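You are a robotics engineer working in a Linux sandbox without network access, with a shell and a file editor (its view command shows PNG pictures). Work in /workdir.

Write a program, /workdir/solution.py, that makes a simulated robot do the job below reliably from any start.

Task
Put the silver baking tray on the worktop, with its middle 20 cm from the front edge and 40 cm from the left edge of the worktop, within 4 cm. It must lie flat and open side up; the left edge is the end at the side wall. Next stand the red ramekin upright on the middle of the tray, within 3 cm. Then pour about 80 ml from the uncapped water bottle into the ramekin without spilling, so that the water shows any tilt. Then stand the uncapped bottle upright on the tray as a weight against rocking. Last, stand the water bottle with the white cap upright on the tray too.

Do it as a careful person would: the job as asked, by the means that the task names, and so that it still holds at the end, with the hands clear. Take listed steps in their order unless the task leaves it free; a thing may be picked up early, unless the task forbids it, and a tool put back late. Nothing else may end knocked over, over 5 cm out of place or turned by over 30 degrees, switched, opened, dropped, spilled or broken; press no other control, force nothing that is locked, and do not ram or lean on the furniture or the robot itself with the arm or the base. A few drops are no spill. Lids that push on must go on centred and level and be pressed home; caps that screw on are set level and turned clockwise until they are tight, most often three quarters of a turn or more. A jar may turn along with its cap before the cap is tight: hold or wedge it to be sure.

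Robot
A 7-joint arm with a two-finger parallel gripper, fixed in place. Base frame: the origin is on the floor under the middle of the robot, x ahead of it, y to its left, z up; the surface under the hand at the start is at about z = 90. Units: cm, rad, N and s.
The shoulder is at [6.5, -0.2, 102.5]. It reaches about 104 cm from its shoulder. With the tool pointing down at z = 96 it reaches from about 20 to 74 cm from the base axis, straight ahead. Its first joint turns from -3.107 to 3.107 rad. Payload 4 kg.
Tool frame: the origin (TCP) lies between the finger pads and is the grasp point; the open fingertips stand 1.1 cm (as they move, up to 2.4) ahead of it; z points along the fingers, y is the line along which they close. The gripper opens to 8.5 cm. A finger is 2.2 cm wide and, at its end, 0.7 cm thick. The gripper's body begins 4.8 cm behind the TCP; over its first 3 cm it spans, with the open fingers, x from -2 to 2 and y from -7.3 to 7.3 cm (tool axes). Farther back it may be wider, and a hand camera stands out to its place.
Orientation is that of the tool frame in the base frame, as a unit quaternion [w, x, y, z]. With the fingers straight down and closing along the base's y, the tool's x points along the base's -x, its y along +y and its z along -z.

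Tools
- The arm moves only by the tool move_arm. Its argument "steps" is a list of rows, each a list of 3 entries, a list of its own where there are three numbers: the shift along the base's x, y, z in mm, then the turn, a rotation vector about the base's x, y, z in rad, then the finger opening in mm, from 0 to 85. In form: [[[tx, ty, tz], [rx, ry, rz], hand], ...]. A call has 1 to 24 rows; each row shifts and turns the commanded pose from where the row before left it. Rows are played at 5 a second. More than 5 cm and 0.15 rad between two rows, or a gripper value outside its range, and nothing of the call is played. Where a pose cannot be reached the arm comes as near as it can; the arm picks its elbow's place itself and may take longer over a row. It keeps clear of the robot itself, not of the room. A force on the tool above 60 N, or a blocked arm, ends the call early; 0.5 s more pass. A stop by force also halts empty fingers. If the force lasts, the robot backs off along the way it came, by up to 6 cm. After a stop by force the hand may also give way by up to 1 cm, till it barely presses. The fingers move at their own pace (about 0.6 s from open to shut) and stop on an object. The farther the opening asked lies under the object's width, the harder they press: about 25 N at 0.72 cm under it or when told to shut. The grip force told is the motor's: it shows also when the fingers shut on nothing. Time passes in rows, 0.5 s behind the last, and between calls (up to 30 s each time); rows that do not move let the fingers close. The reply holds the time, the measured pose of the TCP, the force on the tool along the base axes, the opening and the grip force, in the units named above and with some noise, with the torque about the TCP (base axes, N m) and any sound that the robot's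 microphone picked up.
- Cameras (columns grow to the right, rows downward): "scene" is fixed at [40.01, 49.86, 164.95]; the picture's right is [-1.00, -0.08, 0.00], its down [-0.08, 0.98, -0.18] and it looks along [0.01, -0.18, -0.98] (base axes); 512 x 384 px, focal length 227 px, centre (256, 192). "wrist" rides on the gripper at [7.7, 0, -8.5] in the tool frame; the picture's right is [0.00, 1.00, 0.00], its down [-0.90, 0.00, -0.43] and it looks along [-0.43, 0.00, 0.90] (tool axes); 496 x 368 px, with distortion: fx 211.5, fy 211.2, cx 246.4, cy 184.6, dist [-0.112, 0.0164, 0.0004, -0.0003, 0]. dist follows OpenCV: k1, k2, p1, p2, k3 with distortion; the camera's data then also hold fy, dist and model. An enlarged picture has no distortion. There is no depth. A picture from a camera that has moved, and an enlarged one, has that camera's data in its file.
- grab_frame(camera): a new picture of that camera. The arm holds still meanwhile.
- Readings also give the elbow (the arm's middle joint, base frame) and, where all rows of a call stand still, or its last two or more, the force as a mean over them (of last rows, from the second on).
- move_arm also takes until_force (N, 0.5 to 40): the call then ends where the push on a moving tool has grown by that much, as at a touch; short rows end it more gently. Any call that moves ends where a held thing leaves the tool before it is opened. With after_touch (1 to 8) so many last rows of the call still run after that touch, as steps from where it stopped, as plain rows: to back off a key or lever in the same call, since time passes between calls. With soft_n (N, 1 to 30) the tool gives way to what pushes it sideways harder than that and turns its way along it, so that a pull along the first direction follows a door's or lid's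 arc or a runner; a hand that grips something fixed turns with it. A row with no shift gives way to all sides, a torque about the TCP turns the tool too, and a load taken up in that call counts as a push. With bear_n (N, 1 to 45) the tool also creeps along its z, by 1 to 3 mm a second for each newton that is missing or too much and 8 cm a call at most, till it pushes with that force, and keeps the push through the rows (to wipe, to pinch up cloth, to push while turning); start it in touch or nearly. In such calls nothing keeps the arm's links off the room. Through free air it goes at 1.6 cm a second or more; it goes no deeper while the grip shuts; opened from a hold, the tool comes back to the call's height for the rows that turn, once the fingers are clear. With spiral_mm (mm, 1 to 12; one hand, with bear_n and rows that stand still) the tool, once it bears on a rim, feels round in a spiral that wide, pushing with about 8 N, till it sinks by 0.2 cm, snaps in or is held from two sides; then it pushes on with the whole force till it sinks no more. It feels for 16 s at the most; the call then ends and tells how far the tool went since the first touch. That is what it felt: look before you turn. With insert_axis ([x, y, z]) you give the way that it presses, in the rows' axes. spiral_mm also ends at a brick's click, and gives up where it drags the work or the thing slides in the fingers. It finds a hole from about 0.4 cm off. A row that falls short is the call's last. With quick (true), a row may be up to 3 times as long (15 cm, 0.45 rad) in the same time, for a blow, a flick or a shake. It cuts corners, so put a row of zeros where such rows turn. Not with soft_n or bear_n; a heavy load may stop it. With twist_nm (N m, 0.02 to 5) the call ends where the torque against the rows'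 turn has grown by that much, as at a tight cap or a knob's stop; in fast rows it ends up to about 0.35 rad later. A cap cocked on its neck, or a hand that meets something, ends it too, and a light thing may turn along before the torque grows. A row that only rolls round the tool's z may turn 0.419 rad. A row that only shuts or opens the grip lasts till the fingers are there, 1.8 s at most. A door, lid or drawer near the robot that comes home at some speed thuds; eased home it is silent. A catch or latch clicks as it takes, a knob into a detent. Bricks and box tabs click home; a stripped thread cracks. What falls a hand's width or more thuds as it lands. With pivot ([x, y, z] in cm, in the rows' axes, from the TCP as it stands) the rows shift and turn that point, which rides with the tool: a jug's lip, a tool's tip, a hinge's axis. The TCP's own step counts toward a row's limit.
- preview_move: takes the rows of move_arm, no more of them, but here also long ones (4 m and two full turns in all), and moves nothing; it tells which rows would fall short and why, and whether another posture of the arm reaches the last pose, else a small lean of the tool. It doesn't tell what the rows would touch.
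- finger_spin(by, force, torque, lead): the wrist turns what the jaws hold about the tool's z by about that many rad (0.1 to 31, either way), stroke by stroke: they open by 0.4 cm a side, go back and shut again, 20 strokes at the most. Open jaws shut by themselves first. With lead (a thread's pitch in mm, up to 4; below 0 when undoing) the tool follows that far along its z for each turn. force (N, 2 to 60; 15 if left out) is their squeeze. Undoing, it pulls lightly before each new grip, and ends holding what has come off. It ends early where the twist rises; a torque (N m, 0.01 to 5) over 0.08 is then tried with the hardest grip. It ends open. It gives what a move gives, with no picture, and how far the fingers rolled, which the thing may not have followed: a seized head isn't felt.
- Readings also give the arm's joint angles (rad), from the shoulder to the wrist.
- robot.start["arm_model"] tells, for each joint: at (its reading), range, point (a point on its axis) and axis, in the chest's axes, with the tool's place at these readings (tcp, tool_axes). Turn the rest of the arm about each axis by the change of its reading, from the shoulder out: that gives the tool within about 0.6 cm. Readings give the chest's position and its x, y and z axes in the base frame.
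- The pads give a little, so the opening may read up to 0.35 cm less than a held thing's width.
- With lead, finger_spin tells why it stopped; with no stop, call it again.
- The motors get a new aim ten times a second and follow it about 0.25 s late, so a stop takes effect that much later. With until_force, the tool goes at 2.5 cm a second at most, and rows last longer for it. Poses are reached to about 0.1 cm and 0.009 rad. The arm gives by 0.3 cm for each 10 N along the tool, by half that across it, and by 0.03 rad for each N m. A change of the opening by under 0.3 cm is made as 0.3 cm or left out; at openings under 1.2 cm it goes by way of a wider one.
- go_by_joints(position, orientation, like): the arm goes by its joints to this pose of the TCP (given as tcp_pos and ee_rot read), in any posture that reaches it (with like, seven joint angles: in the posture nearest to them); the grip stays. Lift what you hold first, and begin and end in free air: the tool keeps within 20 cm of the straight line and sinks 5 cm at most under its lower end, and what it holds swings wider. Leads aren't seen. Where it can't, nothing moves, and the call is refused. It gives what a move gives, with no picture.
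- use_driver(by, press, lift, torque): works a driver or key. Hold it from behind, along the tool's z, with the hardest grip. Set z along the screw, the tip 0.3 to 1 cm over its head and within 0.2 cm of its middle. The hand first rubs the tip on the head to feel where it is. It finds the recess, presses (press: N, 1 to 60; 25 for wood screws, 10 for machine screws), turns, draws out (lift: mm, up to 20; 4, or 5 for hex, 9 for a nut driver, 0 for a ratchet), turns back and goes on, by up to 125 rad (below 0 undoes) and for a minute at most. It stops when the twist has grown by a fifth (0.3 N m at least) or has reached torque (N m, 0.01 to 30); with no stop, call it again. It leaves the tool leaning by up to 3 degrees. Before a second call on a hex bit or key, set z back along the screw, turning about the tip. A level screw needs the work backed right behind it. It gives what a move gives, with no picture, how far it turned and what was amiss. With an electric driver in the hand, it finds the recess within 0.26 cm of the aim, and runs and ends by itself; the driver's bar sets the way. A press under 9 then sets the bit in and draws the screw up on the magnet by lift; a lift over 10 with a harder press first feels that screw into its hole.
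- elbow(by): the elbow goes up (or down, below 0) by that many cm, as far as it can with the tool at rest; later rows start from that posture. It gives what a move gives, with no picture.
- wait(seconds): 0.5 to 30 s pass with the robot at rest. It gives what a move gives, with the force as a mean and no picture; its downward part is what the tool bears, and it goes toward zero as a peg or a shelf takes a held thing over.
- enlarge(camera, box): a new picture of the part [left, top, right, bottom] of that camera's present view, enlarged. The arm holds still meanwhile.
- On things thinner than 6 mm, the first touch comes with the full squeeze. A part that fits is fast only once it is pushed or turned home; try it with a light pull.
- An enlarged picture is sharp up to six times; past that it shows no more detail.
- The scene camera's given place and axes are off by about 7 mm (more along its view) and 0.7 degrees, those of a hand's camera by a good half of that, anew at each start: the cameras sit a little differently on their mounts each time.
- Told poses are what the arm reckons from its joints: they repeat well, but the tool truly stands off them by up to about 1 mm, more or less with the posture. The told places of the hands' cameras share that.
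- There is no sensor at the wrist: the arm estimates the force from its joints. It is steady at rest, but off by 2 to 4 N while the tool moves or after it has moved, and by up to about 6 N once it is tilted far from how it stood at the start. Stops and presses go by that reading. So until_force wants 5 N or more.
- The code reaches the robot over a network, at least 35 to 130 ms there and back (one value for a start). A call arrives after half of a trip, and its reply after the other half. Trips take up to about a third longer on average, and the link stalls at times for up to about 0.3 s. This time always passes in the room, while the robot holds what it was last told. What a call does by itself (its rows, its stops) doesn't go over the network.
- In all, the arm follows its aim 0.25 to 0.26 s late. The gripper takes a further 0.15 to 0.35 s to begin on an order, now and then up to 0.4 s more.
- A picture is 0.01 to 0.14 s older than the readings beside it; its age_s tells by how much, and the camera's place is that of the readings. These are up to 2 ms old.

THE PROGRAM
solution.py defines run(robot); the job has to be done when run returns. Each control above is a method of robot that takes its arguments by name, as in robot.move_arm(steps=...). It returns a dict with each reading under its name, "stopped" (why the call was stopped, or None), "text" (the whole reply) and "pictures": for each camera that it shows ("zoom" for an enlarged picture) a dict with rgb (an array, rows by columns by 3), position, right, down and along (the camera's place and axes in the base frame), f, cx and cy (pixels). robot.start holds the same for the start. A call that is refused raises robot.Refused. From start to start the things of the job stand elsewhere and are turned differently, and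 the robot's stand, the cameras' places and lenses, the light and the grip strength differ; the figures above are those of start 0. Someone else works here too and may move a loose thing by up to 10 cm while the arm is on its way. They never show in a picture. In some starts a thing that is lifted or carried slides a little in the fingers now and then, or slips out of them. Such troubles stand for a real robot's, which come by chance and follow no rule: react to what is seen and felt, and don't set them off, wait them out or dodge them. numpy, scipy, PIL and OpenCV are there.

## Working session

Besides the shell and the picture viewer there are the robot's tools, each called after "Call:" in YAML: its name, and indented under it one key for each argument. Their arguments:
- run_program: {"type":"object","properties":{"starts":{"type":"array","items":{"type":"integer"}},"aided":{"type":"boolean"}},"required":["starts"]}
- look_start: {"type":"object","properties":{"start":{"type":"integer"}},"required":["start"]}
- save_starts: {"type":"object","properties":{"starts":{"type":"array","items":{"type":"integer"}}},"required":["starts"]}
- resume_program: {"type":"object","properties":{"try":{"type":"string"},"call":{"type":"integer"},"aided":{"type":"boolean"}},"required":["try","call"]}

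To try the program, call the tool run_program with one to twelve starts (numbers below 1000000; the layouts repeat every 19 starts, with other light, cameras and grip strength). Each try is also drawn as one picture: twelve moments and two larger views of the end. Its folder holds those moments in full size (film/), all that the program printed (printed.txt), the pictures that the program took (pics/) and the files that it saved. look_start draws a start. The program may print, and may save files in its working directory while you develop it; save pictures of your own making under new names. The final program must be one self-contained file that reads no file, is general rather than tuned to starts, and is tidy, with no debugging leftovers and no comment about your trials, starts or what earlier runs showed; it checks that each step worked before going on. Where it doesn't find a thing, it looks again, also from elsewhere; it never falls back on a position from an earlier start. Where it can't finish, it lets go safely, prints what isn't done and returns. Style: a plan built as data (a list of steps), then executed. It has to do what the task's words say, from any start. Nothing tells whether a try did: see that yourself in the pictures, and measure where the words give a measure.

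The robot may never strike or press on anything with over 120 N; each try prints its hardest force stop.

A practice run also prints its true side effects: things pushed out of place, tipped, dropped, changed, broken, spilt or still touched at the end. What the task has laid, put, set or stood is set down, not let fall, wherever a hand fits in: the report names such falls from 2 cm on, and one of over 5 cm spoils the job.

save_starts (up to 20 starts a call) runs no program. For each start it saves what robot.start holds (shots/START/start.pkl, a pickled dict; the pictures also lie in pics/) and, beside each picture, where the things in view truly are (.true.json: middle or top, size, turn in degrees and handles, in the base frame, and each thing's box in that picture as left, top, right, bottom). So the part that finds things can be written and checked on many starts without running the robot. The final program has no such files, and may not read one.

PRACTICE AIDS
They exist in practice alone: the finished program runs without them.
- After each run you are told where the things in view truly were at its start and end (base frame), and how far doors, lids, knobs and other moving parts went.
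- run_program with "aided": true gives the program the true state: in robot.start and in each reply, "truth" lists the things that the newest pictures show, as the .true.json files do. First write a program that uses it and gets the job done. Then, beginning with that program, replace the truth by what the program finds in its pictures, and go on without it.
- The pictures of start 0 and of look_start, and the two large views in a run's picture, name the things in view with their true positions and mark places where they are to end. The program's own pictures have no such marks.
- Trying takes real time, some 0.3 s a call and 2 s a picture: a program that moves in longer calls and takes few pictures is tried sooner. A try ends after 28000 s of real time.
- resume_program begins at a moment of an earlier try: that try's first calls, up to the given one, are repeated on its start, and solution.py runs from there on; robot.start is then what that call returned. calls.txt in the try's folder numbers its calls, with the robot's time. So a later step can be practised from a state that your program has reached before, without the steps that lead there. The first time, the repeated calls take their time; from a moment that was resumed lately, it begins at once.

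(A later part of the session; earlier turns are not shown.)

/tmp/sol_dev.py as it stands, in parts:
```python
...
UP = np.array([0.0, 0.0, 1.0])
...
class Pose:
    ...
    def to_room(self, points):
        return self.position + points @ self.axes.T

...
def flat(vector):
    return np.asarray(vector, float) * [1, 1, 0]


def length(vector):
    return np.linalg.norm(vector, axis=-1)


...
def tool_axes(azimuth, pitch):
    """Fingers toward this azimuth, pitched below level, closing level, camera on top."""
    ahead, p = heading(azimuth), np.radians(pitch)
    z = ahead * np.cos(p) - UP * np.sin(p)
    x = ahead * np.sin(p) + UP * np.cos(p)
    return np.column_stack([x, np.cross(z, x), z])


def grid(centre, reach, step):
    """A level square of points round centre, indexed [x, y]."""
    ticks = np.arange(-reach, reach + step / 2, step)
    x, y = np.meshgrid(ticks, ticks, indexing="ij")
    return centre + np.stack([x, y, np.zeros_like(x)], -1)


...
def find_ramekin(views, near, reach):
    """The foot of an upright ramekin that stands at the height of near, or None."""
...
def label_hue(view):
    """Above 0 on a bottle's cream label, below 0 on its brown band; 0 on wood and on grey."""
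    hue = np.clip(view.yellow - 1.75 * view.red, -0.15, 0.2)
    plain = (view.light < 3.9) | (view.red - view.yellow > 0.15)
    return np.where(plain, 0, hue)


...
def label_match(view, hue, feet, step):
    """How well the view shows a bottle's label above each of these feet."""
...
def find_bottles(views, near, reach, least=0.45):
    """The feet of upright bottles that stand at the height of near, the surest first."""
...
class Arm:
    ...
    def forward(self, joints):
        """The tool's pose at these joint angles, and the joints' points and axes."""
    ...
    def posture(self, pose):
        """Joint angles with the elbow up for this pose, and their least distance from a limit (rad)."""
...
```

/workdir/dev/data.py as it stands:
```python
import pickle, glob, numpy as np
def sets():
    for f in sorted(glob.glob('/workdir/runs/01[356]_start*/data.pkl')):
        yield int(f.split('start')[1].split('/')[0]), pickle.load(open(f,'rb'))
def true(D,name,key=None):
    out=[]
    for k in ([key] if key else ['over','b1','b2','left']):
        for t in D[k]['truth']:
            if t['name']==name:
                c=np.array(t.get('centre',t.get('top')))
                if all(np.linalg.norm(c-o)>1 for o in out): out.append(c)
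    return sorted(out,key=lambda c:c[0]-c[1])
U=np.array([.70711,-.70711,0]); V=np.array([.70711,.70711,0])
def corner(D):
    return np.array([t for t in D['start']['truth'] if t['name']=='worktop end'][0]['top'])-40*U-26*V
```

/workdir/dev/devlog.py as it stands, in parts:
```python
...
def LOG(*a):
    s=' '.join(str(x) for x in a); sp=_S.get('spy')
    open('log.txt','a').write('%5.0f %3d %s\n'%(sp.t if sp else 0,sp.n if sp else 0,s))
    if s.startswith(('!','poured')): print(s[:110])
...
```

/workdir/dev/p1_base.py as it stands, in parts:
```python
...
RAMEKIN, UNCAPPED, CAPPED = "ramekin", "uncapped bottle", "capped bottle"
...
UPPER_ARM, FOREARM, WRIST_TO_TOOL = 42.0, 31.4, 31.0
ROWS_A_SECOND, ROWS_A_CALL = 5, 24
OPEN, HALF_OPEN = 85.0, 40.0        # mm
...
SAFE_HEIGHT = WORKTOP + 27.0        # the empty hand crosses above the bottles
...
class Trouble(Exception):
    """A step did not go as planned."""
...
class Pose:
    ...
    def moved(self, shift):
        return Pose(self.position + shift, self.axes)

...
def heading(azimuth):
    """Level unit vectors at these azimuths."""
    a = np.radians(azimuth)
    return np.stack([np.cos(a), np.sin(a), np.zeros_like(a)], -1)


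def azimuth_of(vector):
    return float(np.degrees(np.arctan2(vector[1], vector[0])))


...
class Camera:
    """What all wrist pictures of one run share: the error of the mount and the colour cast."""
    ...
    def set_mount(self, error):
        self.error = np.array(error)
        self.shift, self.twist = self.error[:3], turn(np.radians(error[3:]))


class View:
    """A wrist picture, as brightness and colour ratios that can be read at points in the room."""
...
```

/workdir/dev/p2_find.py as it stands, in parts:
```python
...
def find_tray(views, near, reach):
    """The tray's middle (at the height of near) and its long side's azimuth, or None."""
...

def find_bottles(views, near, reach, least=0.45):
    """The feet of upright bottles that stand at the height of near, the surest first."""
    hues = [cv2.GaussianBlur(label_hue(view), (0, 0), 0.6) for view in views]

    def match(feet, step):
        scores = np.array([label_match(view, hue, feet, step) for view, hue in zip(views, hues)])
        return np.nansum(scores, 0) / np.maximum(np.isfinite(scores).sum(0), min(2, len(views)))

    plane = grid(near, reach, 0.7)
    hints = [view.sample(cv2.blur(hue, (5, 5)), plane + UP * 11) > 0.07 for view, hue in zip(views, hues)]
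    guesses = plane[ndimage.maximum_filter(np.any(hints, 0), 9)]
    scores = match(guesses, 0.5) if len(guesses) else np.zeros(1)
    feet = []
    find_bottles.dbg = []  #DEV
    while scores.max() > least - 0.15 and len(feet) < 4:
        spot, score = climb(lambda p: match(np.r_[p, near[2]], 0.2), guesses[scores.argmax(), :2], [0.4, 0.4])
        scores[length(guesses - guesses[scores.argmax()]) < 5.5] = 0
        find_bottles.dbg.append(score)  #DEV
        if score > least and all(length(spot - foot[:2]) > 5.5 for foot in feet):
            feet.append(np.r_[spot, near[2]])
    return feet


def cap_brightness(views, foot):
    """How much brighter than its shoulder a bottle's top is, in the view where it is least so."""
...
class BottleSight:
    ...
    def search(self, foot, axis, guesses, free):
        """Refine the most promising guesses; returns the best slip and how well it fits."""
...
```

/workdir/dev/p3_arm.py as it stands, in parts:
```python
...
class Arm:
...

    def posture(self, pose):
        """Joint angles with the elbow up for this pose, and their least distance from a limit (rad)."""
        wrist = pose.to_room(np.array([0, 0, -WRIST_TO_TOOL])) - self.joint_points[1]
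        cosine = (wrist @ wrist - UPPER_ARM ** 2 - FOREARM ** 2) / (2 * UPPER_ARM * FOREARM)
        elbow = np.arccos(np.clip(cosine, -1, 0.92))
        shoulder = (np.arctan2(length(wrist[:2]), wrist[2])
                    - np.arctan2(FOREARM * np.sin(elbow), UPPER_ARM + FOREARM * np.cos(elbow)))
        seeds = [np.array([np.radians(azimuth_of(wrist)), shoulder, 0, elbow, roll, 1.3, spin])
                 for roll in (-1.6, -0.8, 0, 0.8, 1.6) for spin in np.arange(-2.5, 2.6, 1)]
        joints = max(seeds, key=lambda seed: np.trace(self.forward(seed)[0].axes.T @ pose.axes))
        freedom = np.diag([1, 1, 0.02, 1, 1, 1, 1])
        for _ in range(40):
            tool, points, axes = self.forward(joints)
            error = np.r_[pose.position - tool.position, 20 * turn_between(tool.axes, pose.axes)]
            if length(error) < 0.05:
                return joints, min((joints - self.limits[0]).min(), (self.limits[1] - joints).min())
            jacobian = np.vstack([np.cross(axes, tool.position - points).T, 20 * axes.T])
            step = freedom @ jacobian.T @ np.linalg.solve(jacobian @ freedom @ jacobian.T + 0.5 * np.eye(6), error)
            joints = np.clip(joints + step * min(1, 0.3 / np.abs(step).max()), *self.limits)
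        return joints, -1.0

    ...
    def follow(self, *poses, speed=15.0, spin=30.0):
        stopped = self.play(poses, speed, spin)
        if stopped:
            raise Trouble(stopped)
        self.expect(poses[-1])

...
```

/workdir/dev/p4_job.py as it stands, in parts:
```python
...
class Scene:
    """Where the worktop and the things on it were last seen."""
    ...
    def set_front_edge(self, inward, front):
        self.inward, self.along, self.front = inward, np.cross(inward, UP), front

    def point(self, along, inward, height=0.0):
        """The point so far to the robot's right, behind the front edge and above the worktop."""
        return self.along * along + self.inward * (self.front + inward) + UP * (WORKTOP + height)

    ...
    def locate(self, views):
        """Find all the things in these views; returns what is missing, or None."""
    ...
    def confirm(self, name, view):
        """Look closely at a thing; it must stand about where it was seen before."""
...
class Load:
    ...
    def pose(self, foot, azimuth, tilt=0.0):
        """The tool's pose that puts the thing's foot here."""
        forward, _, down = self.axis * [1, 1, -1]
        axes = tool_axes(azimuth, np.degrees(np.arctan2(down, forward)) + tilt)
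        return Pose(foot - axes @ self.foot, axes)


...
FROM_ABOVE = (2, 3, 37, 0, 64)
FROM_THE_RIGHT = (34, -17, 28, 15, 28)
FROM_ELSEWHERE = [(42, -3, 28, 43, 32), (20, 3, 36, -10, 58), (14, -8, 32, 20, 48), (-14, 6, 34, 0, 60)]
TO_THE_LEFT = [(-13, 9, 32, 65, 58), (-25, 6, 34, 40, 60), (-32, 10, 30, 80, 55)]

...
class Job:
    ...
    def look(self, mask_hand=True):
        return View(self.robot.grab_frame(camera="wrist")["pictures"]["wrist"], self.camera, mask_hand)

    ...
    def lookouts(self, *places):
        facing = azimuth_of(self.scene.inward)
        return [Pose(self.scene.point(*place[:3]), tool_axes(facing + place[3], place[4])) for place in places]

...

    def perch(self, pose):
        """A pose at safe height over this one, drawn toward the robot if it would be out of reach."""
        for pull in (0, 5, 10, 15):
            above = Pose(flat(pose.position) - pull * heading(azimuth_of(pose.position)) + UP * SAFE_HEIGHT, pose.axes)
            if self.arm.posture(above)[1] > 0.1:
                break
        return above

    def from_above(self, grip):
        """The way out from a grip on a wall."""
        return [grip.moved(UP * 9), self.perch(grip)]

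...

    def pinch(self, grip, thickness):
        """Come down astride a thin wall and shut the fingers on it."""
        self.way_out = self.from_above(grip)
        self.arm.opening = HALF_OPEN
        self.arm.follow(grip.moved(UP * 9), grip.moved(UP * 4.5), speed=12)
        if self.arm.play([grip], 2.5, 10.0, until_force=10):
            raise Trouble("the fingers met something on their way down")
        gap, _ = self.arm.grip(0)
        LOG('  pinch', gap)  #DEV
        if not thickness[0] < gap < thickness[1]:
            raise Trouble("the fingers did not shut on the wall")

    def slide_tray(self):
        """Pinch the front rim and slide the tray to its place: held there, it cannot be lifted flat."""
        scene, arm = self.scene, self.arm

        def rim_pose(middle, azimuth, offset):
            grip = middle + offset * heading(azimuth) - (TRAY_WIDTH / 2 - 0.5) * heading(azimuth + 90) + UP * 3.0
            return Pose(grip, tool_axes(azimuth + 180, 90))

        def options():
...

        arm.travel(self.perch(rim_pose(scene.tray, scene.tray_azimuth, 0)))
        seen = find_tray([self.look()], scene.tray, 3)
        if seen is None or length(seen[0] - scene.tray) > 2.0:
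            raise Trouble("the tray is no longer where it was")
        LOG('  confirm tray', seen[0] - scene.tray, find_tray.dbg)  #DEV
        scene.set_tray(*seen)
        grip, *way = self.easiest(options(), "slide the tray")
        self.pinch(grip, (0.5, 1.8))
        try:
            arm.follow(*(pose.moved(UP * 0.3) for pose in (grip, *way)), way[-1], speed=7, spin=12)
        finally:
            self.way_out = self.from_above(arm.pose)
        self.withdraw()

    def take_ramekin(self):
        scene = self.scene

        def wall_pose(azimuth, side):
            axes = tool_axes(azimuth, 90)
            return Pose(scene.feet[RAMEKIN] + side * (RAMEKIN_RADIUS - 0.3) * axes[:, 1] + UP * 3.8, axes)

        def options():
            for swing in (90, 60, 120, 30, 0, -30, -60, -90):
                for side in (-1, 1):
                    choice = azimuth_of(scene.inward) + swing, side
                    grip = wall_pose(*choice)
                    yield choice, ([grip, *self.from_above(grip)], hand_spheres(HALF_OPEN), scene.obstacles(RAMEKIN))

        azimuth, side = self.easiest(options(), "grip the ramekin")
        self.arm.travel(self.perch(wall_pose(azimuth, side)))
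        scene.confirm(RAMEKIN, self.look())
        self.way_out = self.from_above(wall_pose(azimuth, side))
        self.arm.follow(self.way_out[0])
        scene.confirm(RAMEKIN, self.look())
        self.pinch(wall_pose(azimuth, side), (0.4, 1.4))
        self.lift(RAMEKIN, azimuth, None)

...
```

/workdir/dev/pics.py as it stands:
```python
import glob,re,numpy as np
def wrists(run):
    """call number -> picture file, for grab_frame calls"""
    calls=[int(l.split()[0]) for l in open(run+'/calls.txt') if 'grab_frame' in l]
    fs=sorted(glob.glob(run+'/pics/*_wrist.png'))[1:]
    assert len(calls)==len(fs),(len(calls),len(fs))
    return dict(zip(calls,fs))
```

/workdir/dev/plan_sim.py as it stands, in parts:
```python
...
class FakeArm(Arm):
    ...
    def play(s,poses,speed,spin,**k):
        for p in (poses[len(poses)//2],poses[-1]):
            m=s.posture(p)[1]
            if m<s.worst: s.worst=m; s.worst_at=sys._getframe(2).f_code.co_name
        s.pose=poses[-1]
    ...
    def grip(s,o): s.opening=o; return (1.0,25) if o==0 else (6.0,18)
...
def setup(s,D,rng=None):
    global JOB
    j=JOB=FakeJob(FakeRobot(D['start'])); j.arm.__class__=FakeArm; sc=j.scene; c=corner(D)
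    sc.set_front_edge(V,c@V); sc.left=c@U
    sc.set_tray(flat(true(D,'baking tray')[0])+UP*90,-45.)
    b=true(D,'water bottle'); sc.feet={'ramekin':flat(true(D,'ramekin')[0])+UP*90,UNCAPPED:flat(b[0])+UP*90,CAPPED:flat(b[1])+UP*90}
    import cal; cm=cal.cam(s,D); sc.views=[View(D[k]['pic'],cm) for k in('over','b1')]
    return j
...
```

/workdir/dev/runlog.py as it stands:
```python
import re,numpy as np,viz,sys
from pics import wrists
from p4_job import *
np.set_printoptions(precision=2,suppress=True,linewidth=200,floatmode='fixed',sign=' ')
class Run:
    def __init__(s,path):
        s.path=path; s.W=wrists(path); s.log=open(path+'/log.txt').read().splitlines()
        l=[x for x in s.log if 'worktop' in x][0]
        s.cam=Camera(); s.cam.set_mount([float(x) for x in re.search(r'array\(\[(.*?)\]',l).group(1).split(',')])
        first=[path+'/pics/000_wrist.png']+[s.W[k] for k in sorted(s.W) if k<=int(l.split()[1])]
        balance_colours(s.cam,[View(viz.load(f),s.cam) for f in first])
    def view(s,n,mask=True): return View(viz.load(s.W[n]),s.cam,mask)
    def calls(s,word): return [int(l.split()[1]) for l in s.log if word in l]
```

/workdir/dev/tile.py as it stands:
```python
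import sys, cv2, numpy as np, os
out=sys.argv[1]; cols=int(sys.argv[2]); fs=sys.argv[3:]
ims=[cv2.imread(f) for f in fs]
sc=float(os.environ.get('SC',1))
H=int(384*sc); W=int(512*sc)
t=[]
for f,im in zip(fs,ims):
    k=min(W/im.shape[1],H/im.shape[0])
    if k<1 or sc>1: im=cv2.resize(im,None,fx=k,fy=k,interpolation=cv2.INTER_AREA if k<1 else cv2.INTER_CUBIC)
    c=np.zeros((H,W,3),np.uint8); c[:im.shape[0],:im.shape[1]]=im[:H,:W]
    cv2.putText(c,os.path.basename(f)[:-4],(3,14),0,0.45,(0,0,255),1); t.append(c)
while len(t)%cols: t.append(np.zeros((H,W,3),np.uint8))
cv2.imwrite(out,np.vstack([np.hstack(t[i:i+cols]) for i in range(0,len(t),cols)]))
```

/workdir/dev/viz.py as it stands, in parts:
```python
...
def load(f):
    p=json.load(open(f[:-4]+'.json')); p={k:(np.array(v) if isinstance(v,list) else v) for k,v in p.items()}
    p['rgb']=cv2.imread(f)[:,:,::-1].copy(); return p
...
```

Call:
run_program:
  starts: [71,6,8,2,88]
  aided: true

```text
start 71: the program ran to its end; ended at 73 s after 28 calls; force stops 0; side effects: none; picture: runs/032_start71/film.png
truly, at the start (base frame, cm): baking tray middle [50.2, 50.2, 90.9], turned -45.0 degrees; worktop end top [31.8, 57.3, 90.0], turned -45.0 degrees; ramekin middle [38.9, 23.8, 92.3], turned 14.0 degrees; baking sheet top [50.2, 50.2, 90.4], turned -45.0 degrees; water bottle middle [46.8, 16.0, 99.6], turned 126.0 degrees; water bottle middle [61.8, 21.1, 99.6], turned -45.0 degrees; dial middle [-0.7, 67.2, 94.8], turned to 0.0 degrees (shut 0.0, open 355.0); kitchen timer middle [-0.7, 67.2, 91.7], turned -30.0 degrees
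truly, at the end (base frame, cm): baking tray middle [50.2, 50.2, 90.9], turned -45.0 degrees; worktop end top [31.8, 57.3, 90.0], turned -45.0 degrees; ramekin middle [38.9, 23.8, 92.3], turned 14.0 degrees; baking sheet top [50.2, 50.2, 90.4], turned -45.0 degrees; water bottle middle [46.8, 16.0, 99.6], turned 126.0 degrees; water bottle middle [61.8, 21.1, 99.6], turned -45.0 degrees; bottle cap middle [61.8, 21.1, 108.9], turned -45.0 degrees
truly, parts that move: dial turns from 0 (shut) to 355 (open) degrees: 0 at the start, 0 to 0 on the way, 0 at the end; spray bottle trigger turns from 0 (shut) to 20 (open) degrees: -0 at the start, -0 to -0 on the way, -0 at the end
Skipped a view: the arm found no way there (it found no way there; nothing moved)
refused (-14, 6, 34, 0, 60)

start 6: the program ran to its end; ended at 65 s after 26 calls; force stops 0; side effects: none; picture: runs/032_start6/film.png
truly, at the start (base frame, cm): baking tray middle [46.7, 46.7, 90.9], turned -45.0 degrees; worktop end top [28.3, 53.8, 90.0], turned -45.0 degrees; ramekin middle [38.1, 25.4, 92.3], turned 130.0 degrees; baking sheet top [46.7, 46.7, 90.4], turned -45.0 degrees; water bottle middle [45.1, 7.9, 99.6], turned 110.0 degrees; water bottle middle [61.3, 4.1, 99.6], turned 144.0 degrees; dial middle [-4.3, 63.6, 94.8], turned to 0.0 degrees (shut 0.0, open 355.0); kitchen timer middle [-4.3, 63.6, 91.7], turned -30.0 degrees
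truly, at the end (base frame, cm): baking tray middle [46.7, 46.7, 90.9], turned -45.0 degrees; worktop end top [28.3, 53.8, 90.0], turned -45.0 degrees; ramekin middle [38.1, 25.4, 92.3], turned 130.0 degrees; baking sheet top [46.7, 46.7, 90.4], turned -45.0 degrees; water bottle middle [45.1, 7.9, 99.6], turned 110.0 degrees; water bottle middle [61.3, 4.1, 99.6], turned 144.0 degrees; bottle cap middle [61.3, 4.1, 108.9], turned 144.0 degrees
truly, parts that move: dial turns from 0 (shut) to 355 (open) degrees: 0 at the start, 0 to 0 on the way, 0 at the end; spray bottle trigger turns from 0 (shut) to 20 (open) degrees: -0 at the start, -0 to -0 on the way, -0 at the end
Skipped a view: the arm found no way there (it found no way there; nothing moved)
refused (14, -8, 32, 20, 48)
Skipped a view: the arm found no way there (it found no way there; nothing moved)
refused (-14, 6, 34, 0, 60)
Skipped a view: the arm found no way there (it found no way there; nothing moved)
refused (-25, 6, 34, 40, 60)

start 8: the program ran to its end; ended at 74 s after 26 calls; force stops 0; side effects: none; picture: runs/032_start8/film.png
truly, at the start (base frame, cm): baking tray middle [46.7, 39.6, 90.9], turned -45.0 degrees; worktop end top [28.3, 46.7, 90.0], turned -45.0 degrees; ramekin middle [34.1, 10.1, 92.3], turned -19.0 degrees; baking sheet top [46.7, 39.6, 90.4], turned -45.0 degrees; water bottle middle [48.2, 2.8, 99.6], turned 119.0 degrees; water bottle middle [67.4, 0.4, 99.6], turned 97.0 degrees; bottle cap middle [67.4, 0.4, 108.9], turned 97.0 degrees; bottle cap middle [62.2, -12.7, 90.7], turned -45.0 degrees
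truly, at the end (base frame, cm): baking tray middle [46.7, 39.6, 90.9], turned -45.0 degrees; worktop end top [28.3, 46.7, 90.0], turned -45.0 degrees; ramekin middle [34.1, 10.1, 92.3], turned -19.0 degrees; baking sheet top [46.7, 39.6, 90.4], turned -45.0 degrees; water bottle middle [48.2, 2.8, 99.6], turned 119.0 degrees; water bottle middle [67.4, 0.4, 99.6], turned 97.0 degrees
truly, parts that move: dial turns from 0 (shut) to 355 (open) degrees: 0 at the start, 0 to 0 on the way, 0 at the end
Skipped a view: the arm found no way there (it found no way there; nothing moved)
refused (14, -8, 32, 20, 48)
Skipped a view: the arm found no way there (it found no way there; nothing moved)
refused (-14, 6, 34, 0, 60)
Skipped a view: the arm found no way there (it found no way there; nothing moved)
refused (-25, 6, 34, 40, 60)

start 2: the program ran to its end; ended at 73 s after 26 calls; force stops 0; side effects: none; picture: runs/032_start2/film.png
truly, at the start (base frame, cm): baking tray middle [43.1, 43.2, 90.9], turned -45.0 degrees; worktop end top [24.7, 50.2, 90.0], turned -45.0 degrees; ramekin middle [39.3, 16.7, 92.3], turned 148.0 degrees; baking sheet top [43.1, 43.2, 90.4], turned -45.0 degrees; water bottle middle [43.2, 4.3, 99.6], turned -115.0 degrees; water bottle middle [56.2, 5.7, 99.6], turned 23.0 degrees; bottle cap middle [56.2, 5.7, 108.9], turned 23.0 degrees; bottle cap middle [58.7, -9.2, 90.7], turned -45.0 degrees
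truly, at the end (base frame, cm): baking tray middle [43.1, 43.2, 90.9], turned -45.0 degrees; worktop end top [24.7, 50.2, 90.0], turned -45.0 degrees; ramekin middle [39.3, 16.7, 92.3], turned 148.0 degrees; baking sheet top [43.1, 43.2, 90.4], turned -45.0 degrees; water bottle middle [43.2, 4.3, 99.6], turned -115.0 degrees; water bottle middle [56.2, 5.7, 99.6], turned 23.0 degrees; bottle cap middle [56.2, 5.7, 108.9], turned 23.0 degrees
truly, parts that move: dial turns from 0 (shut) to 355 (open) degrees: 0 at the start, 0 to 0 on the way, 0 at the end; spray bottle trigger turns from 0 (shut) to 20 (open) degrees: -0 at the start, -0 to -0 on the way, -0 at the end
Skipped a view: the arm found no way there (it found no way there; nothing moved)
refused (14, -8, 32, 20, 48)
Skipped a view: the arm found no way there (it found no way there; nothing moved)
refused (-14, 6, 34, 0, 60)
Skipped a view: the arm found no way there (it found no way there; nothing moved)
refused (-25, 6, 34, 40, 60)

start 88: the program ran to its end; ended at 67 s after 26 calls; force stops 0; side effects: none; picture: runs/032_start88/film.png
truly, at the start (base frame, cm): baking tray middle [49.8, 48.9, 90.9], turned 136.0 degrees; worktop end top [28.3, 53.8, 90.0], turned -45.0 degrees; ramekin middle [40.4, 22.1, 92.3], turned -133.0 degrees; baking sheet top [49.8, 48.9, 90.4], turned 136.0 degrees; water bottle middle [46.9, 11.4, 99.6], turned -117.0 degrees; water bottle middle [58.8, 9.3, 99.6], turned -175.0 degrees; dial middle [-4.3, 63.6, 94.8], turned to 0.0 degrees (shut 0.0, open 355.0); kitchen timer middle [-4.3, 63.6, 91.7], turned -30.0 degrees
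truly, at the end (base frame, cm): baking tray middle [49.8, 48.9, 90.9], turned 136.0 degrees; worktop end top [28.3, 53.8, 90.0], turned -45.0 degrees; ramekin middle [40.4, 22.1, 92.3], turned -133.0 degrees; baking sheet top [49.8, 48.9, 90.4], turned 136.0 degrees; water bottle middle [46.9, 11.4, 99.6], turned -117.0 degrees; water bottle middle [58.8, 9.3, 99.6], turned -175.0 degrees; bottle cap middle [58.8, 9.3, 108.9], turned -175.0 degrees
truly, parts that move: dial turns from 0 (shut) to 355 (open) degrees: 0 at the start, 0 to 0 on the way, 0 at the end; spray bottle trigger turns from 0 (shut) to 20 (open) degrees: -0 at the start, -0 to -0 on the way, -0 at the end
Skipped a view: the arm found no way there (it found no way there; nothing moved)
refused (14, -8, 32, 20, 48)
Skipped a view: the arm found no way there (it found no way there; nothing moved)
refused (-14, 6, 34, 0, 60)
Skipped a view: the arm found no way there (it found no way there; nothing moved)
refused (-25, 6, 34, 40, 60)
```

```bash
cd /workdir; cp /tmp/sol_dev.py solution.py; SC=1 python3 dev/tile.py /tmp/a.png 3 shots/71/pics/000_scene.png shots/88/pics/000_scene.png shots/75/pics/000_scene.png shots/80/pics/000_scene.png shots/73/pics/000_scene.png shots/83/pics/000_scene.png
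```

```text
(no output)
```

View /tmp/a.png

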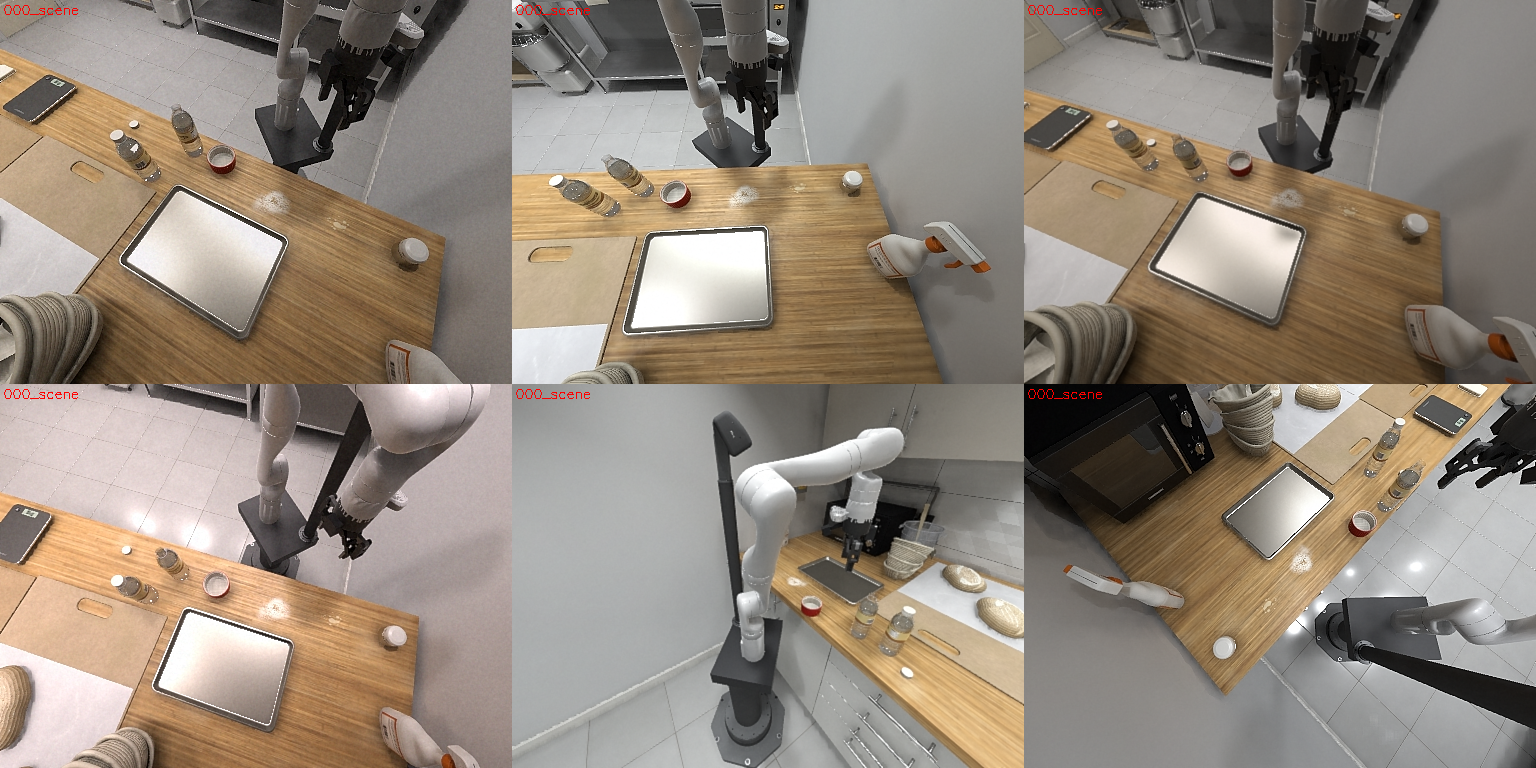

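```bash
cd /workdir/dev; cat > m1.py <<'E'
from plan_sim import *
np.set_printoptions(precision=1,suppress=True,linewidth=200)
def mast_gap(arm,pose):
    q,m=arm.posture(pose); tool,P,_=arm.forward(q); w=pose.to_room(np.array([0,0,-31.]))
    pts=np.vstack([np.linspace(P[1],P[3],10),np.linspace(P[3],w,10),np.linspace(w,pose.position,8)])
    pole=length(flat(pts-[-4,16,0])).min(); head=length(pts-[1,15,156]).min()
    return m,pole,head
if __name__=='__main__':
  for s,D in sets():
    if s%19 not in(14,6,8): continue
    j=setup(s,D); print(s%19,'front %.1f'%j.scene.front)
    for pl in [FROM_ABOVE,FROM_THE_RIGHT,*FROM_ELSEWHERE,*TO_THE_LEFT,(-20,16,30,50,58),(-8,16,32,-10,66),(22,-8,32,15,45),(12,14,34,0,72)]: print('  ',pl,np.array(mast_gap(j.arm,j.lookouts(pl)[0])))
    for nm,p in(('tray goal perch',j.perch(Pose(j.scene.tray_goal-13*V+UP*3,tool_axes(135,90)))),('ramekin goal perch',j.perch(Pose(j.scene.tray_goal-4*V+UP*4,tool_axes(135,90))))): print('  ',nm,p.position,np.array(mast_gap(j.arm,p)))
  print([np.array(mast_gap(j.arm,Pose(np.array(p),tool_axes(180,90)))) for p in((13.3,35.3,115.7),(13.3,35.3,119),(11.6,35.8,121),(16.5,33.8,121),(19.8,32,121))])
E
python3 m1.py
```

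```text
6 front 32.1
   (2, 3, 37, 0, 64) [  0.53  17.90  13.92]
   (34, -17, 28, 15, 28) [  0.11  18.78  29.20]
   (42, -3, 28, 43, 32) [-1.00 19.04 43.13]
   (20, 3, 36, -10, 58) [  0.66  17.15  18.78]
   (14, -8, 32, 20, 48) [  0.18   6.55  16.10]
   (-14, 6, 34, 0, 60) [  0.64  10.20   9.02]
   (-13, 9, 32, 65, 58) [  0.63  18.41  17.27]
   (-25, 6, 34, 40, 60) [  0.79  11.25  10.12]
   (-32, 10, 30, 80, 55) [  0.79  14.68  15.35]
   (-20, 16, 30, 50, 58) [  0.89  16.39  16.01]
   (-8, 16, 32, -10, 66) [  0.63  15.39  14.17]
   (22, -8, 32, 15, 45) [  0.24  11.22  15.41]
   (12, 14, 34, 0, 72) [  0.49  19.40  19.28]
   tray goal perch [  14.86   40.37  117.00] [  0.32  13.73  14.89]
   ramekin goal perch [  21.23   46.73  117.00] [  0.22  15.02  19.60]
8 front 27.0
   (2, 3, 37, 0, 64) [  0.48  17.48  12.98]
   (34, -17, 28, 15, 28) [  0.02  18.73  31.22]
   (42, -3, 28, 43, 32) [-1.00 19.00 43.26]
   (20, 3, 36, -10, 58) [  0.57  15.11  18.25]
   (14, -8, 32, 20, 48) [  0.00   5.01  14.40]
   (-14, 6, 34, 0, 60) [ 0.57  7.66  7.25]
   (-13, 9, 32, 65, 58) [  0.62  18.26  16.88]
   (-25, 6, 34, 40, 60) [ 0.78  9.19  8.46]
   (-32, 10, 30, 80, 55) [  0.84  13.68  14.16]
   (-20, 16, 30, 50, 58) [  0.91  15.79  15.14]
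   (-8, 16, 32, -10, 66) [  0.62  14.39  12.83]
   (22, -8, 32, 15, 45) [  0.11  11.68  15.10]
   (12, 14, 34, 0, 72) [  0.49  19.38  18.66]
   tray goal perch [  14.86   33.27  117.00] [  0.36  14.16  13.77]
   ramekin goal perch [  21.23   39.63  117.00] [  0.31  15.63  16.53]
14 front 37.0
   (2, 3, 37, 0, 64) [  0.57  18.14  14.86]
   (34, -17, 28, 15, 28) [  0.21  18.83  27.64]
   (42, -3, 28, 43, 32) [  0.04  19.07  43.47]
   (20, 3, 36, -10, 58) [  0.72  18.18  19.10]
   (14, -8, 32, 20, 48) [  0.38  10.42  17.68]
   (-14, 6, 34, 0, 60) [  0.69  12.14  10.70]
   (-13, 9, 32, 65, 58) [  0.62  18.61  17.87]
   (-25, 6, 34, 40, 60) [  0.79  12.90  11.75]
   (-32, 10, 30, 80, 55) [  0.73  15.35  16.85]
   (-20, 16, 30, 50, 58) [  0.85  16.93  17.01]
   (-8, 16, 32, -10, 66) [  0.62  16.04  15.76]
   (22, -8, 32, 15, 45) [  0.39  12.34  16.35]
   (12, 14, 34, 0, 72) [  0.47  19.39  20.40]
   tray goal perch [  18.36   43.87  117.00] [  0.28  14.52  17.02]
   ramekin goal perch [  24.73   50.23  117.00] [  0.11  15.53  24.77]
[array([  0.40,  13.48,  13.77]), array([  0.29,  13.52,  12.98]), array([  0.22,  12.83,  12.10]), array([  0.23,  14.74,  13.43]), array([  0.23,  15.95,  14.45])]
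```

```bash
cd /workdir/dev; python3 - <<'E'
p='p1_base.py'; t=open(p).read()
t=t.replace('''ROWS_A_SECOND, ROWS_A_CALL''','''MAST_FOOT, MAST_HEAD = np.array([-4.0, 16.0, 0.0]), np.array([1.0, 15.0, 156.0])
ROWS_A_SECOND, ROWS_A_CALL''')
open(p,'w').write(t)
p='p3_arm.py'; t=open(p).read()
t=t.replace('''    def posture(self, pose):
        """Joint angles with the elbow up for this pose, and their least distance from a limit (rad)."""''','''    def leeway(self, joints):
        """How far a posture is from the joints' limits (rad) or from the robot's own mast (dm)."""
        tool, points, _ = self.forward(joints)
        links = np.vstack([np.linspace(points[3], points[5], 8), np.linspace(points[5], tool.position, 8)])
        from_mast = min(length(links - MAST_HEAD).min() - 11, length(flat(links - MAST_FOOT)).min() - 8)
        return min((joints - self.limits[0]).min(), (self.limits[1] - joints).min(), from_mast / 10)

    def posture(self, pose):
        """Joint angles with the elbow up for this pose, and their leeway."""''')
t=t.replace("return joints, min((joints - self.limits[0]).min(), (self.limits[1] - joints).min())\n            jacobian","return joints, self.leeway(joints)\n            jacobian")
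open(p,'w').write(t)
p='p4_job.py'; t=open(p).read()
t=t.replace('''FROM_ELSEWHERE = [(42, -3, 28, 43, 32), (20, 3, 36, -10, 58), (14, -8, 32, 20, 48), (-14, 6, 34, 0, 60)]
TO_THE_LEFT = [(-13, 9, 32, 65, 58), (-25, 6, 34, 40, 60), (-32, 10, 30, 80, 55)]''','''FROM_ELSEWHERE = [(20, 3, 36, -10, 58), (42, -3, 28, 43, 32), (-8, 16, 32, -10, 66), (24, -8, 32, 15, 42)]
TO_THE_LEFT = [(-13, 9, 32, 65, 58), (-20, 16, 30, 50, 58), (-32, 10, 30, 80, 55)]''')
a=t.index("    def perch(self, pose):"); b=t.index("    def from_above(")
t=t[:a]+'''    def perch(self, pose):
        """A pose at safe height over this one; drawn in if it is out of reach there, or aside if near the mast."""
        toward_robot = -heading(azimuth_of(pose.position))
        shifts = [distance * way for distance in (0, 5, 10, 15) for way in (toward_robot, np.cross(UP, toward_robot))]
        perches = [Pose(flat(pose.position) + shift + UP * SAFE_HEIGHT, pose.axes) for shift in shifts[1:]]
        return next((above for above in perches if self.arm.posture(above)[1] > 0.1), perches[0])

'''+t[b:]
a=t.index("    def pinch(self, grip, thickness):"); b=t.index("    def slide_tray(")
t=t[:a]+'''    def hover(self, grip, height):
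        self.way_out = self.from_above(grip)
        self.arm.opening = HALF_OPEN
        self.arm.follow(grip.moved(UP * height), speed=12)

    def pinch(self, grip, thickness):
        """Come down astride a thin wall and shut the fingers on it."""
        self.hover(grip, 4.5)
        if self.arm.play([grip], 2.5, 10.0, until_force=10):
            raise Trouble("the fingers met something on their way down")
        gap, _ = self.arm.grip(0)
        LOG('  pinch', gap)  #DEV
        if not thickness[0] < gap < thickness[1]:
            raise Trouble("the fingers did not shut on the wall")

'''+t[b:]
t=t.replace('''        self.pinch(grip, (0.5, 1.8))
''','''        self.hover(grip, 9)
        self.pinch(grip, (0.5, 1.8))
''')
t=t.replace('''        scene.confirm(RAMEKIN, self.look())
        self.way_out = self.from_above(wall_pose(azimuth, side))
        self.arm.follow(self.way_out[0])
        scene.confirm(RAMEKIN, self.look())
        self.pinch(wall_pose(azimuth, side), (0.4, 1.4))
''','''        for height in (9, 4.5):
            scene.confirm(RAMEKIN, self.look())
            self.hover(wall_pose(azimuth, side), height)
        scene.confirm(RAMEKIN, self.look())
        self.pinch(wall_pose(azimuth, side), (0.4, 1.4))
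        scene.confirm(RAMEKIN, self.look())
''')
open(p,'w').write(t)
E
cat > s1.py <<'E'
# survey from every window of the fallback views
from p4_job import *
import pickle,glob,warnings; warnings.simplefilter('ignore')
from multiprocessing import Pool
np.set_printoptions(precision=2,suppress=True,linewidth=200)
def one(f):
    D=pickle.load(open(f,'rb')); cam=Camera(); cam.set_mount(D['cam'][0]); cam.cast=D['cam'][1]; sc=Scene(); sc.set_front_edge(*D['edge'][:2]); o=[]
    P=[(2,3,37,0,64),(34,-17,28,15,28),(20,3,36,-10,58),(42,-3,28,43,32)]; V=[View(D['out'][p][0],cam) for p in P]
    T=[t for p in P for t in D['out'][p][1] if 'centre' in t]
    for w in([0,1],[0,1,2],[1,2,3],[2,3],[0,2],[0,3]):
        m=sc.locate([V[i] for i in w])
        err=None if m else [round(min(length(flat(np.array(t['centre'])-p)) for t in T if t['name']==n),2) for n,p in(('baking tray',sc.tray),('ramekin',sc.feet[RAMEKIN]),('water bottle',sc.feet[UNCAPPED]),('bottle cap',sc.feet[CAPPED]))]
        o.append('%s %s %s %s %s %.2f'%(f.split('/')[-2],w,m,err and np.array(err),np.array(find_bottles.dbg),find_ramekin.dbg))
    return o
for o in Pool(2).map(one,sorted(glob.glob('/workdir/runs/032*/views.pkl')),1): print('\n'.join(o))
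E
time python3 s1.py; python3 plan_sim.py | cut -c1-110 | head -8
```

```text
032_start2 [0, 1] None [0.54 0.14 0.12 0.22] [0.68 0.66] 0.36
032_start2 [0, 1, 2] None [0.52 0.14 0.08 0.18] [0.64 0.49] 0.35
032_start2 [1, 2, 3] None [0.54 0.15 0.07 0.11] [0.68 0.46] 0.29
032_start2 [2, 3] the two bottles None [0.65] 0.28
032_start2 [0, 2] the two bottles None [0.58 0.43] 0.36
032_start2 [0, 3] None [0.51 0.12 0.1  0.12] [0.65 0.66] 0.30
032_start6 [0, 1] None [0.53 0.06 0.23 0.08] [0.59 0.47] 0.39
032_start6 [0, 1, 2] the two bottles None [0.52 0.36] 0.41
032_start6 [1, 2, 3] None [0.53 0.05 0.2  0.08] [0.56 0.48] 0.37
032_start6 [2, 3] the two bottles None [] 0.36
032_start6 [0, 2] the two bottles None [0.43] 0.42
032_start6 [0, 3] the two bottles None [0.47] 0.36
032_start71 [0, 1] None [0.08 0.02 0.16 0.16] [0.78 0.52] 0.28
032_start71 [0, 1, 2] the two bottles None [0.75] 0.30
032_start71 [1, 2, 3] the two bottles None [0.78 0.43] 0.25
032_start71 [2, 3] the two bottles None [0.75 0.31] 0.24
032_start71 [0, 2] the ramekin None [0.75 0.31] 0.24
032_start71 [0, 3] None [0.08 0.15 0.19 0.12] [0.75 0.48] 0.25
032_start8 [0, 1] None [0.39 0.06 0.13 0.07] [0.69 0.54] 0.41
032_start8 [0, 1, 2] the two bottles None [0.69 0.43] 0.41
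032_start8 [1, 2, 3] None [0.45 0.11 0.24 0.08] [0.7  0.49] 0.38
032_start8 [2, 3] the two bottles None [0.53] 0.39
032_start8 [0, 2] the two bottles None [0.69] 0.43
032_start8 [0, 3] None [0.38 0.07 0.16 0.7 ] [0.52 0.46] 0.42
032_start88 [0, 1] None [0.26 0.05 0.1  0.13] [0.65 0.65] 0.38
032_start88 [0, 1, 2] None [0.25 0.06 0.03 0.14] [0.61 0.45] 0.38
032_start88 [1, 2, 3] the two bottles None [0.61 0.42] 0.32
032_start88 [2, 3] the two bottles None [0.59 0.33] 0.31
032_start88 [0, 2] the two bottles None [0.58 0.38] 0.39
032_start88 [0, 3] None [0.22 0.1  0.09 0.12] [0.66 0.65] 0.33
38 ok 5 [] margin 0.19 withdraw 0.35 1.00 0.63 1.00 1.00 1.00 1.00 1.00
39 ok 5 [] margin 0.23 withdraw 0.64 1.00 0.75 1.00 1.00 1.00 1.00 0.97
40 ok 5 [] margin 0.21 take_bottle 1.00 1.00 0.97 0.71 1.00 1.00 1.00 0.79
41 ok 5 [] margin 0.23 withdraw 0.64 1.00 0.75 0.57 0.61 1.00 1.00 0.97
42 ok 5 [] margin 0.12 withdraw 0.73 1.00 0.40 1.00 1.00 1.00 1.00 1.00
43 ok 5 [] margin 0.19 withdraw 0.75 1.00 0.63 1.00 1.00 1.00 1.00 1.00
44 ok 5 [] margin 0.23 withdraw 0.70 1.00 0.75 0.83 1.00 1.00 1.00 0.96
45 ok 5 [] margin 0.12 withdraw 0.72 1.00 0.39 1.00 1.00 1.00 1.00 1.00
real	0m15.726s
user	0m24.253s
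sys	0m2.614s
```

```bash
cd /workdir/dev; cat > s2.py <<'E'
from p4_job import *
import pickle,warnings; warnings.simplefilter('ignore')
rows=[]
for s in(6,71):
    D=pickle.load(open('/workdir/runs/032_start%d/views.pkl'%s,'rb')); cam=Camera(); cam.set_mount(D['cam'][0]); cam.cast=D['cam'][1]
    P=[(2,3,37,0,64),(34,-17,28,15,28),(20,3,36,-10,58),(42,-3,28,43,32)]; row=[]
    B=sorted({tuple(t['centre'][:2]) for p in P for t in D['out'][p][1] if t['name']=='water bottle'})
    for p in P:
        v=View(D['out'][p][0],cam); hue=cv2.GaussianBlur(label_hue(v),(0,0),.6); im=D['out'][p][0]['rgb'][...,::-1].copy()
        sc=[np.nanmax(np.nan_to_num(label_match(v,hue,grid(np.r_[b,90],.4,.1).reshape(-1,3),.2),nan=-1)) for b in B]
        cv2.putText(im,' '.join('%.2f'%x for x in sc),(5,20),0,.6,(0,0,255),2); row.append(im)
    rows.append(np.hstack(row))
cv2.imwrite('/tmp/a.png',np.vstack(rows))
E
python3 s2.py
```

```text
(no output)
```

View /tmp/a.png

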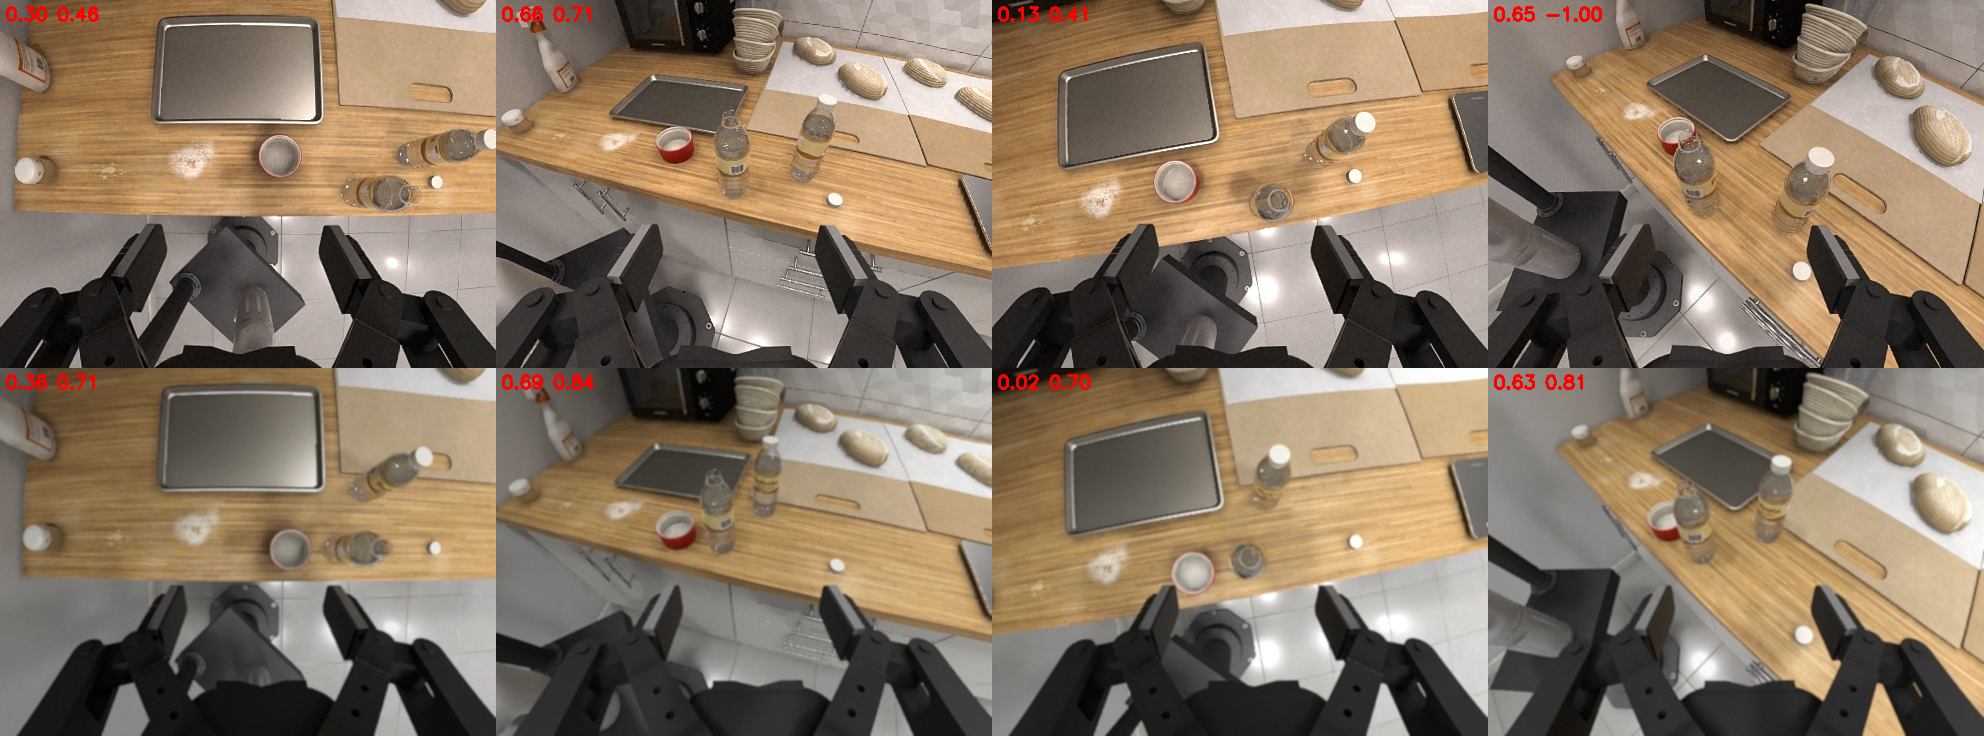

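```bash
cd /workdir/dev; cat > sv.py <<'E'
# dataset of survey view pairs with reference places
from runlog import *
import glob,pickle,os
def surveys():
    out=[]
    for path in sorted(glob.glob('/workdir/runs/0[2-9]*_start*')):
        tag=path.split('/')[-1]
        if not os.path.exists(path+'/log.txt') or tag[:3] in('020','021','022','023','026','027') or tag in('025_start59','025_start60','025_start68'): continue
        L=open(path+'/log.txt').read().splitlines(); last=None
        for l in L:
            w=l.split()
            if w[2]=='survey' and w[3]=='2':
                a=np.array([[float(x) for x in g.split()] for g in re.findall(r'\[(.*?)\]',l)[:4]])
                if last is None or abs(a-last).max()>1: out.append(('run',path,int(w[1]),a))
                last=a
    import data
    for s,D in data.sets():
        b=data.true(D,'water bottle'); out.append(('set',s,0,np.array([data.true(D,'baking tray')[0][:2],data.true(D,'ramekin')[0][:2],b[0][:2],b[1][:2]])))
    return out
_R={}
def load(e):
    kind,path,n,a=e; sc=Scene()
    if kind=='run':
        if path not in _R: _R.clear(); _R[path]=Run(path)
        r=_R[path]; ks=sorted(k for k in r.W if k<=n)[-2:]; V=[r.view(k) for k in ks]
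        l=[x for x in r.log if 'worktop' in x][0]; c=np.array([float(x) for x in re.search(r'\[(.*?)\]',l).group(1).split()]); sc.set_front_edge(heading(45.),c@heading(45.)); tag='%s:%d'%(path[-11:],n)
    else:
        import data,cal
        D=dict(data.sets())[path]; cm=cal.cam(path,D); V=[View(D[k]['pic'],cm) for k in('over','b1')]; sc.set_front_edge(heading(45.),data.corner(D)@heading(45.)); tag='set%d'%path
    return tag,sc,V,a
E
python3 - <<'E'
p='/workdir/dev/p2_find.py'; t=open(p).read()
t=t.replace('''        scores = np.array([label_match(view, hue, feet, step) for view, hue in zip(views, hues)])
        return np.nansum(scores, 0) / np.maximum(np.isfinite(scores).sum(0), min(2, len(views)))
''','''        """The views count the more, the more from the side they see the label."""
        scores = np.array([label_match(view, hue, feet, step) for view, hue in zip(views, hues)])
        sight_lines = np.array([feet + UP * 10.5 - view.position for view in views])
        weights = (length(flat(sight_lines)) / length(sight_lines)) ** POW
        return np.nansum(weights * scores, 0) / (weights * np.where(np.isfinite(scores), 1, UNSEEN)).sum(0)
''')
t=t.replace("def find_bottles(","POW, UNSEEN = 2, 0.3  #DEV\ndef find_bottles(")
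open(p,'w').write(t)
E
cat > s3.py <<'E'
from sv import *
import warnings,p2_find; warnings.simplefilter('ignore')
from multiprocessing import Pool
CFG=[(0,1),(2,.5),(3,.3)]
def one(e):
    tag,sc,V,a=load(e); mid=sc.point(10,15); row=[]
    for p2_find.POW,p2_find.UNSEEN in CFG:
        F=find_bottles(V,mid,55,least=.25); S=[s for s in find_bottles.dbg]
        # scores of returned feet
        hues=[cv2.GaussianBlur(label_hue(v),(0,0),.6) for v in V]
        def sco(f):
            s=np.array([label_match(v,h,f,.2) for v,h in zip(V,hues)]); sl=np.array([f+UP*10.5-v.position for v in V]); w=(length(flat(sl))/length(sl))**p2_find.POW
            return np.nansum(w*s)/(w*np.where(np.isfinite(s),1,p2_find.UNSEEN)).sum()
        tr=[max([sco(f) for f in F if length(f[:2]-b)<1.5],default=0) for b in a[2:]]; fa=max([sco(f) for f in F if min(length(f[:2]-a[2:]))>=1.5],default=0)
        er=max([min(length(f[:2]-a[2:])) for f in F if min(length(f[:2]-a[2:]))<1.5],default=9)
        row+=[min(tr),fa,er]
    r=find_ramekin(V,mid,55); rs=find_ramekin.dbg; re_=9 if r is None else length(r[:2]-a[1])
    caps=[cap_brightness(V,np.r_[b,90.2]) for b in a[2:]]
    find_tray(V,mid,50)
    return tag,row+[rs,re_,*caps,find_tray.dbg]
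if __name__=='__main__':
    E=surveys(); R=Pool(2).map(one,E,4); pickle.dump(R,open('/tmp/s3.pkl','wb')); A=np.array([r[1] for r in R]); print(len(A))
    for i,c in enumerate(CFG): print(c,'true',np.percentile(A[:,3*i],[0,2,10,50]),'false',np.percentile(A[:,3*i+1],[50,90,98,100]),'gap',np.percentile(A[:,3*i]-A[:,3*i+1],[0,2,10]),'err',A[:,3*i+2].max())
    k=3*len(CFG); print('ramekin',np.percentile(A[:,k],[0,2,10,50]),'err',np.percentile(A[:,k+1],[50,90,100]),'open',np.percentile(A[:,k+2],[50,90,100]),'capped',np.percentile(A[:,k+3],[0,2,10,50]),'diff',(A[:,k+3]-A[:,k+2]).min(),'tray',A[:,k+4].min())
    for i in np.argsort(A[:,k])[:4]: print(R[i][0],A[i,k:])
E
time python3 s3.py
```

```text
89
(0, 1) true [ 0.30  0.31  0.45  0.60] false [ 0.00  0.30  0.33  0.34] gap [ 0.10  0.19  0.25] err 1.3208612647301423
(2, 0.5) true [ 0.00  0.44  0.51  0.62] false [ 0.00  0.33  0.41  0.65] gap [-0.65  0.06  0.24] err 1.1770051433057018
(3, 0.3) true [ 0.00  0.48  0.53  0.64] false [ 0.25  0.37  0.46  0.68] gap [-0.68  0.05  0.20] err 0.9498137263032042
ramekin [ 0.22  0.24  0.29  0.34] err [ 0.01  0.13  0.30] open [-0.03  0.11  0.20] capped [ 0.18  0.27  0.36  0.45] diff 0.024512247404627097 tray 0.8088690068417539
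024_start58:43 [ 0.22  0.01  0.10  0.53  0.96]
030_start70:188 [ 0.23  0.03 -0.03  0.56  0.86]
024_start58:150 [ 0.25  0.01 -0.06  0.45  0.87]
030_start70:148 [ 0.25  0.02 -0.04  0.40  0.91]
real	0m57.504s
user	1m43.448s
sys	0m8.676s
```

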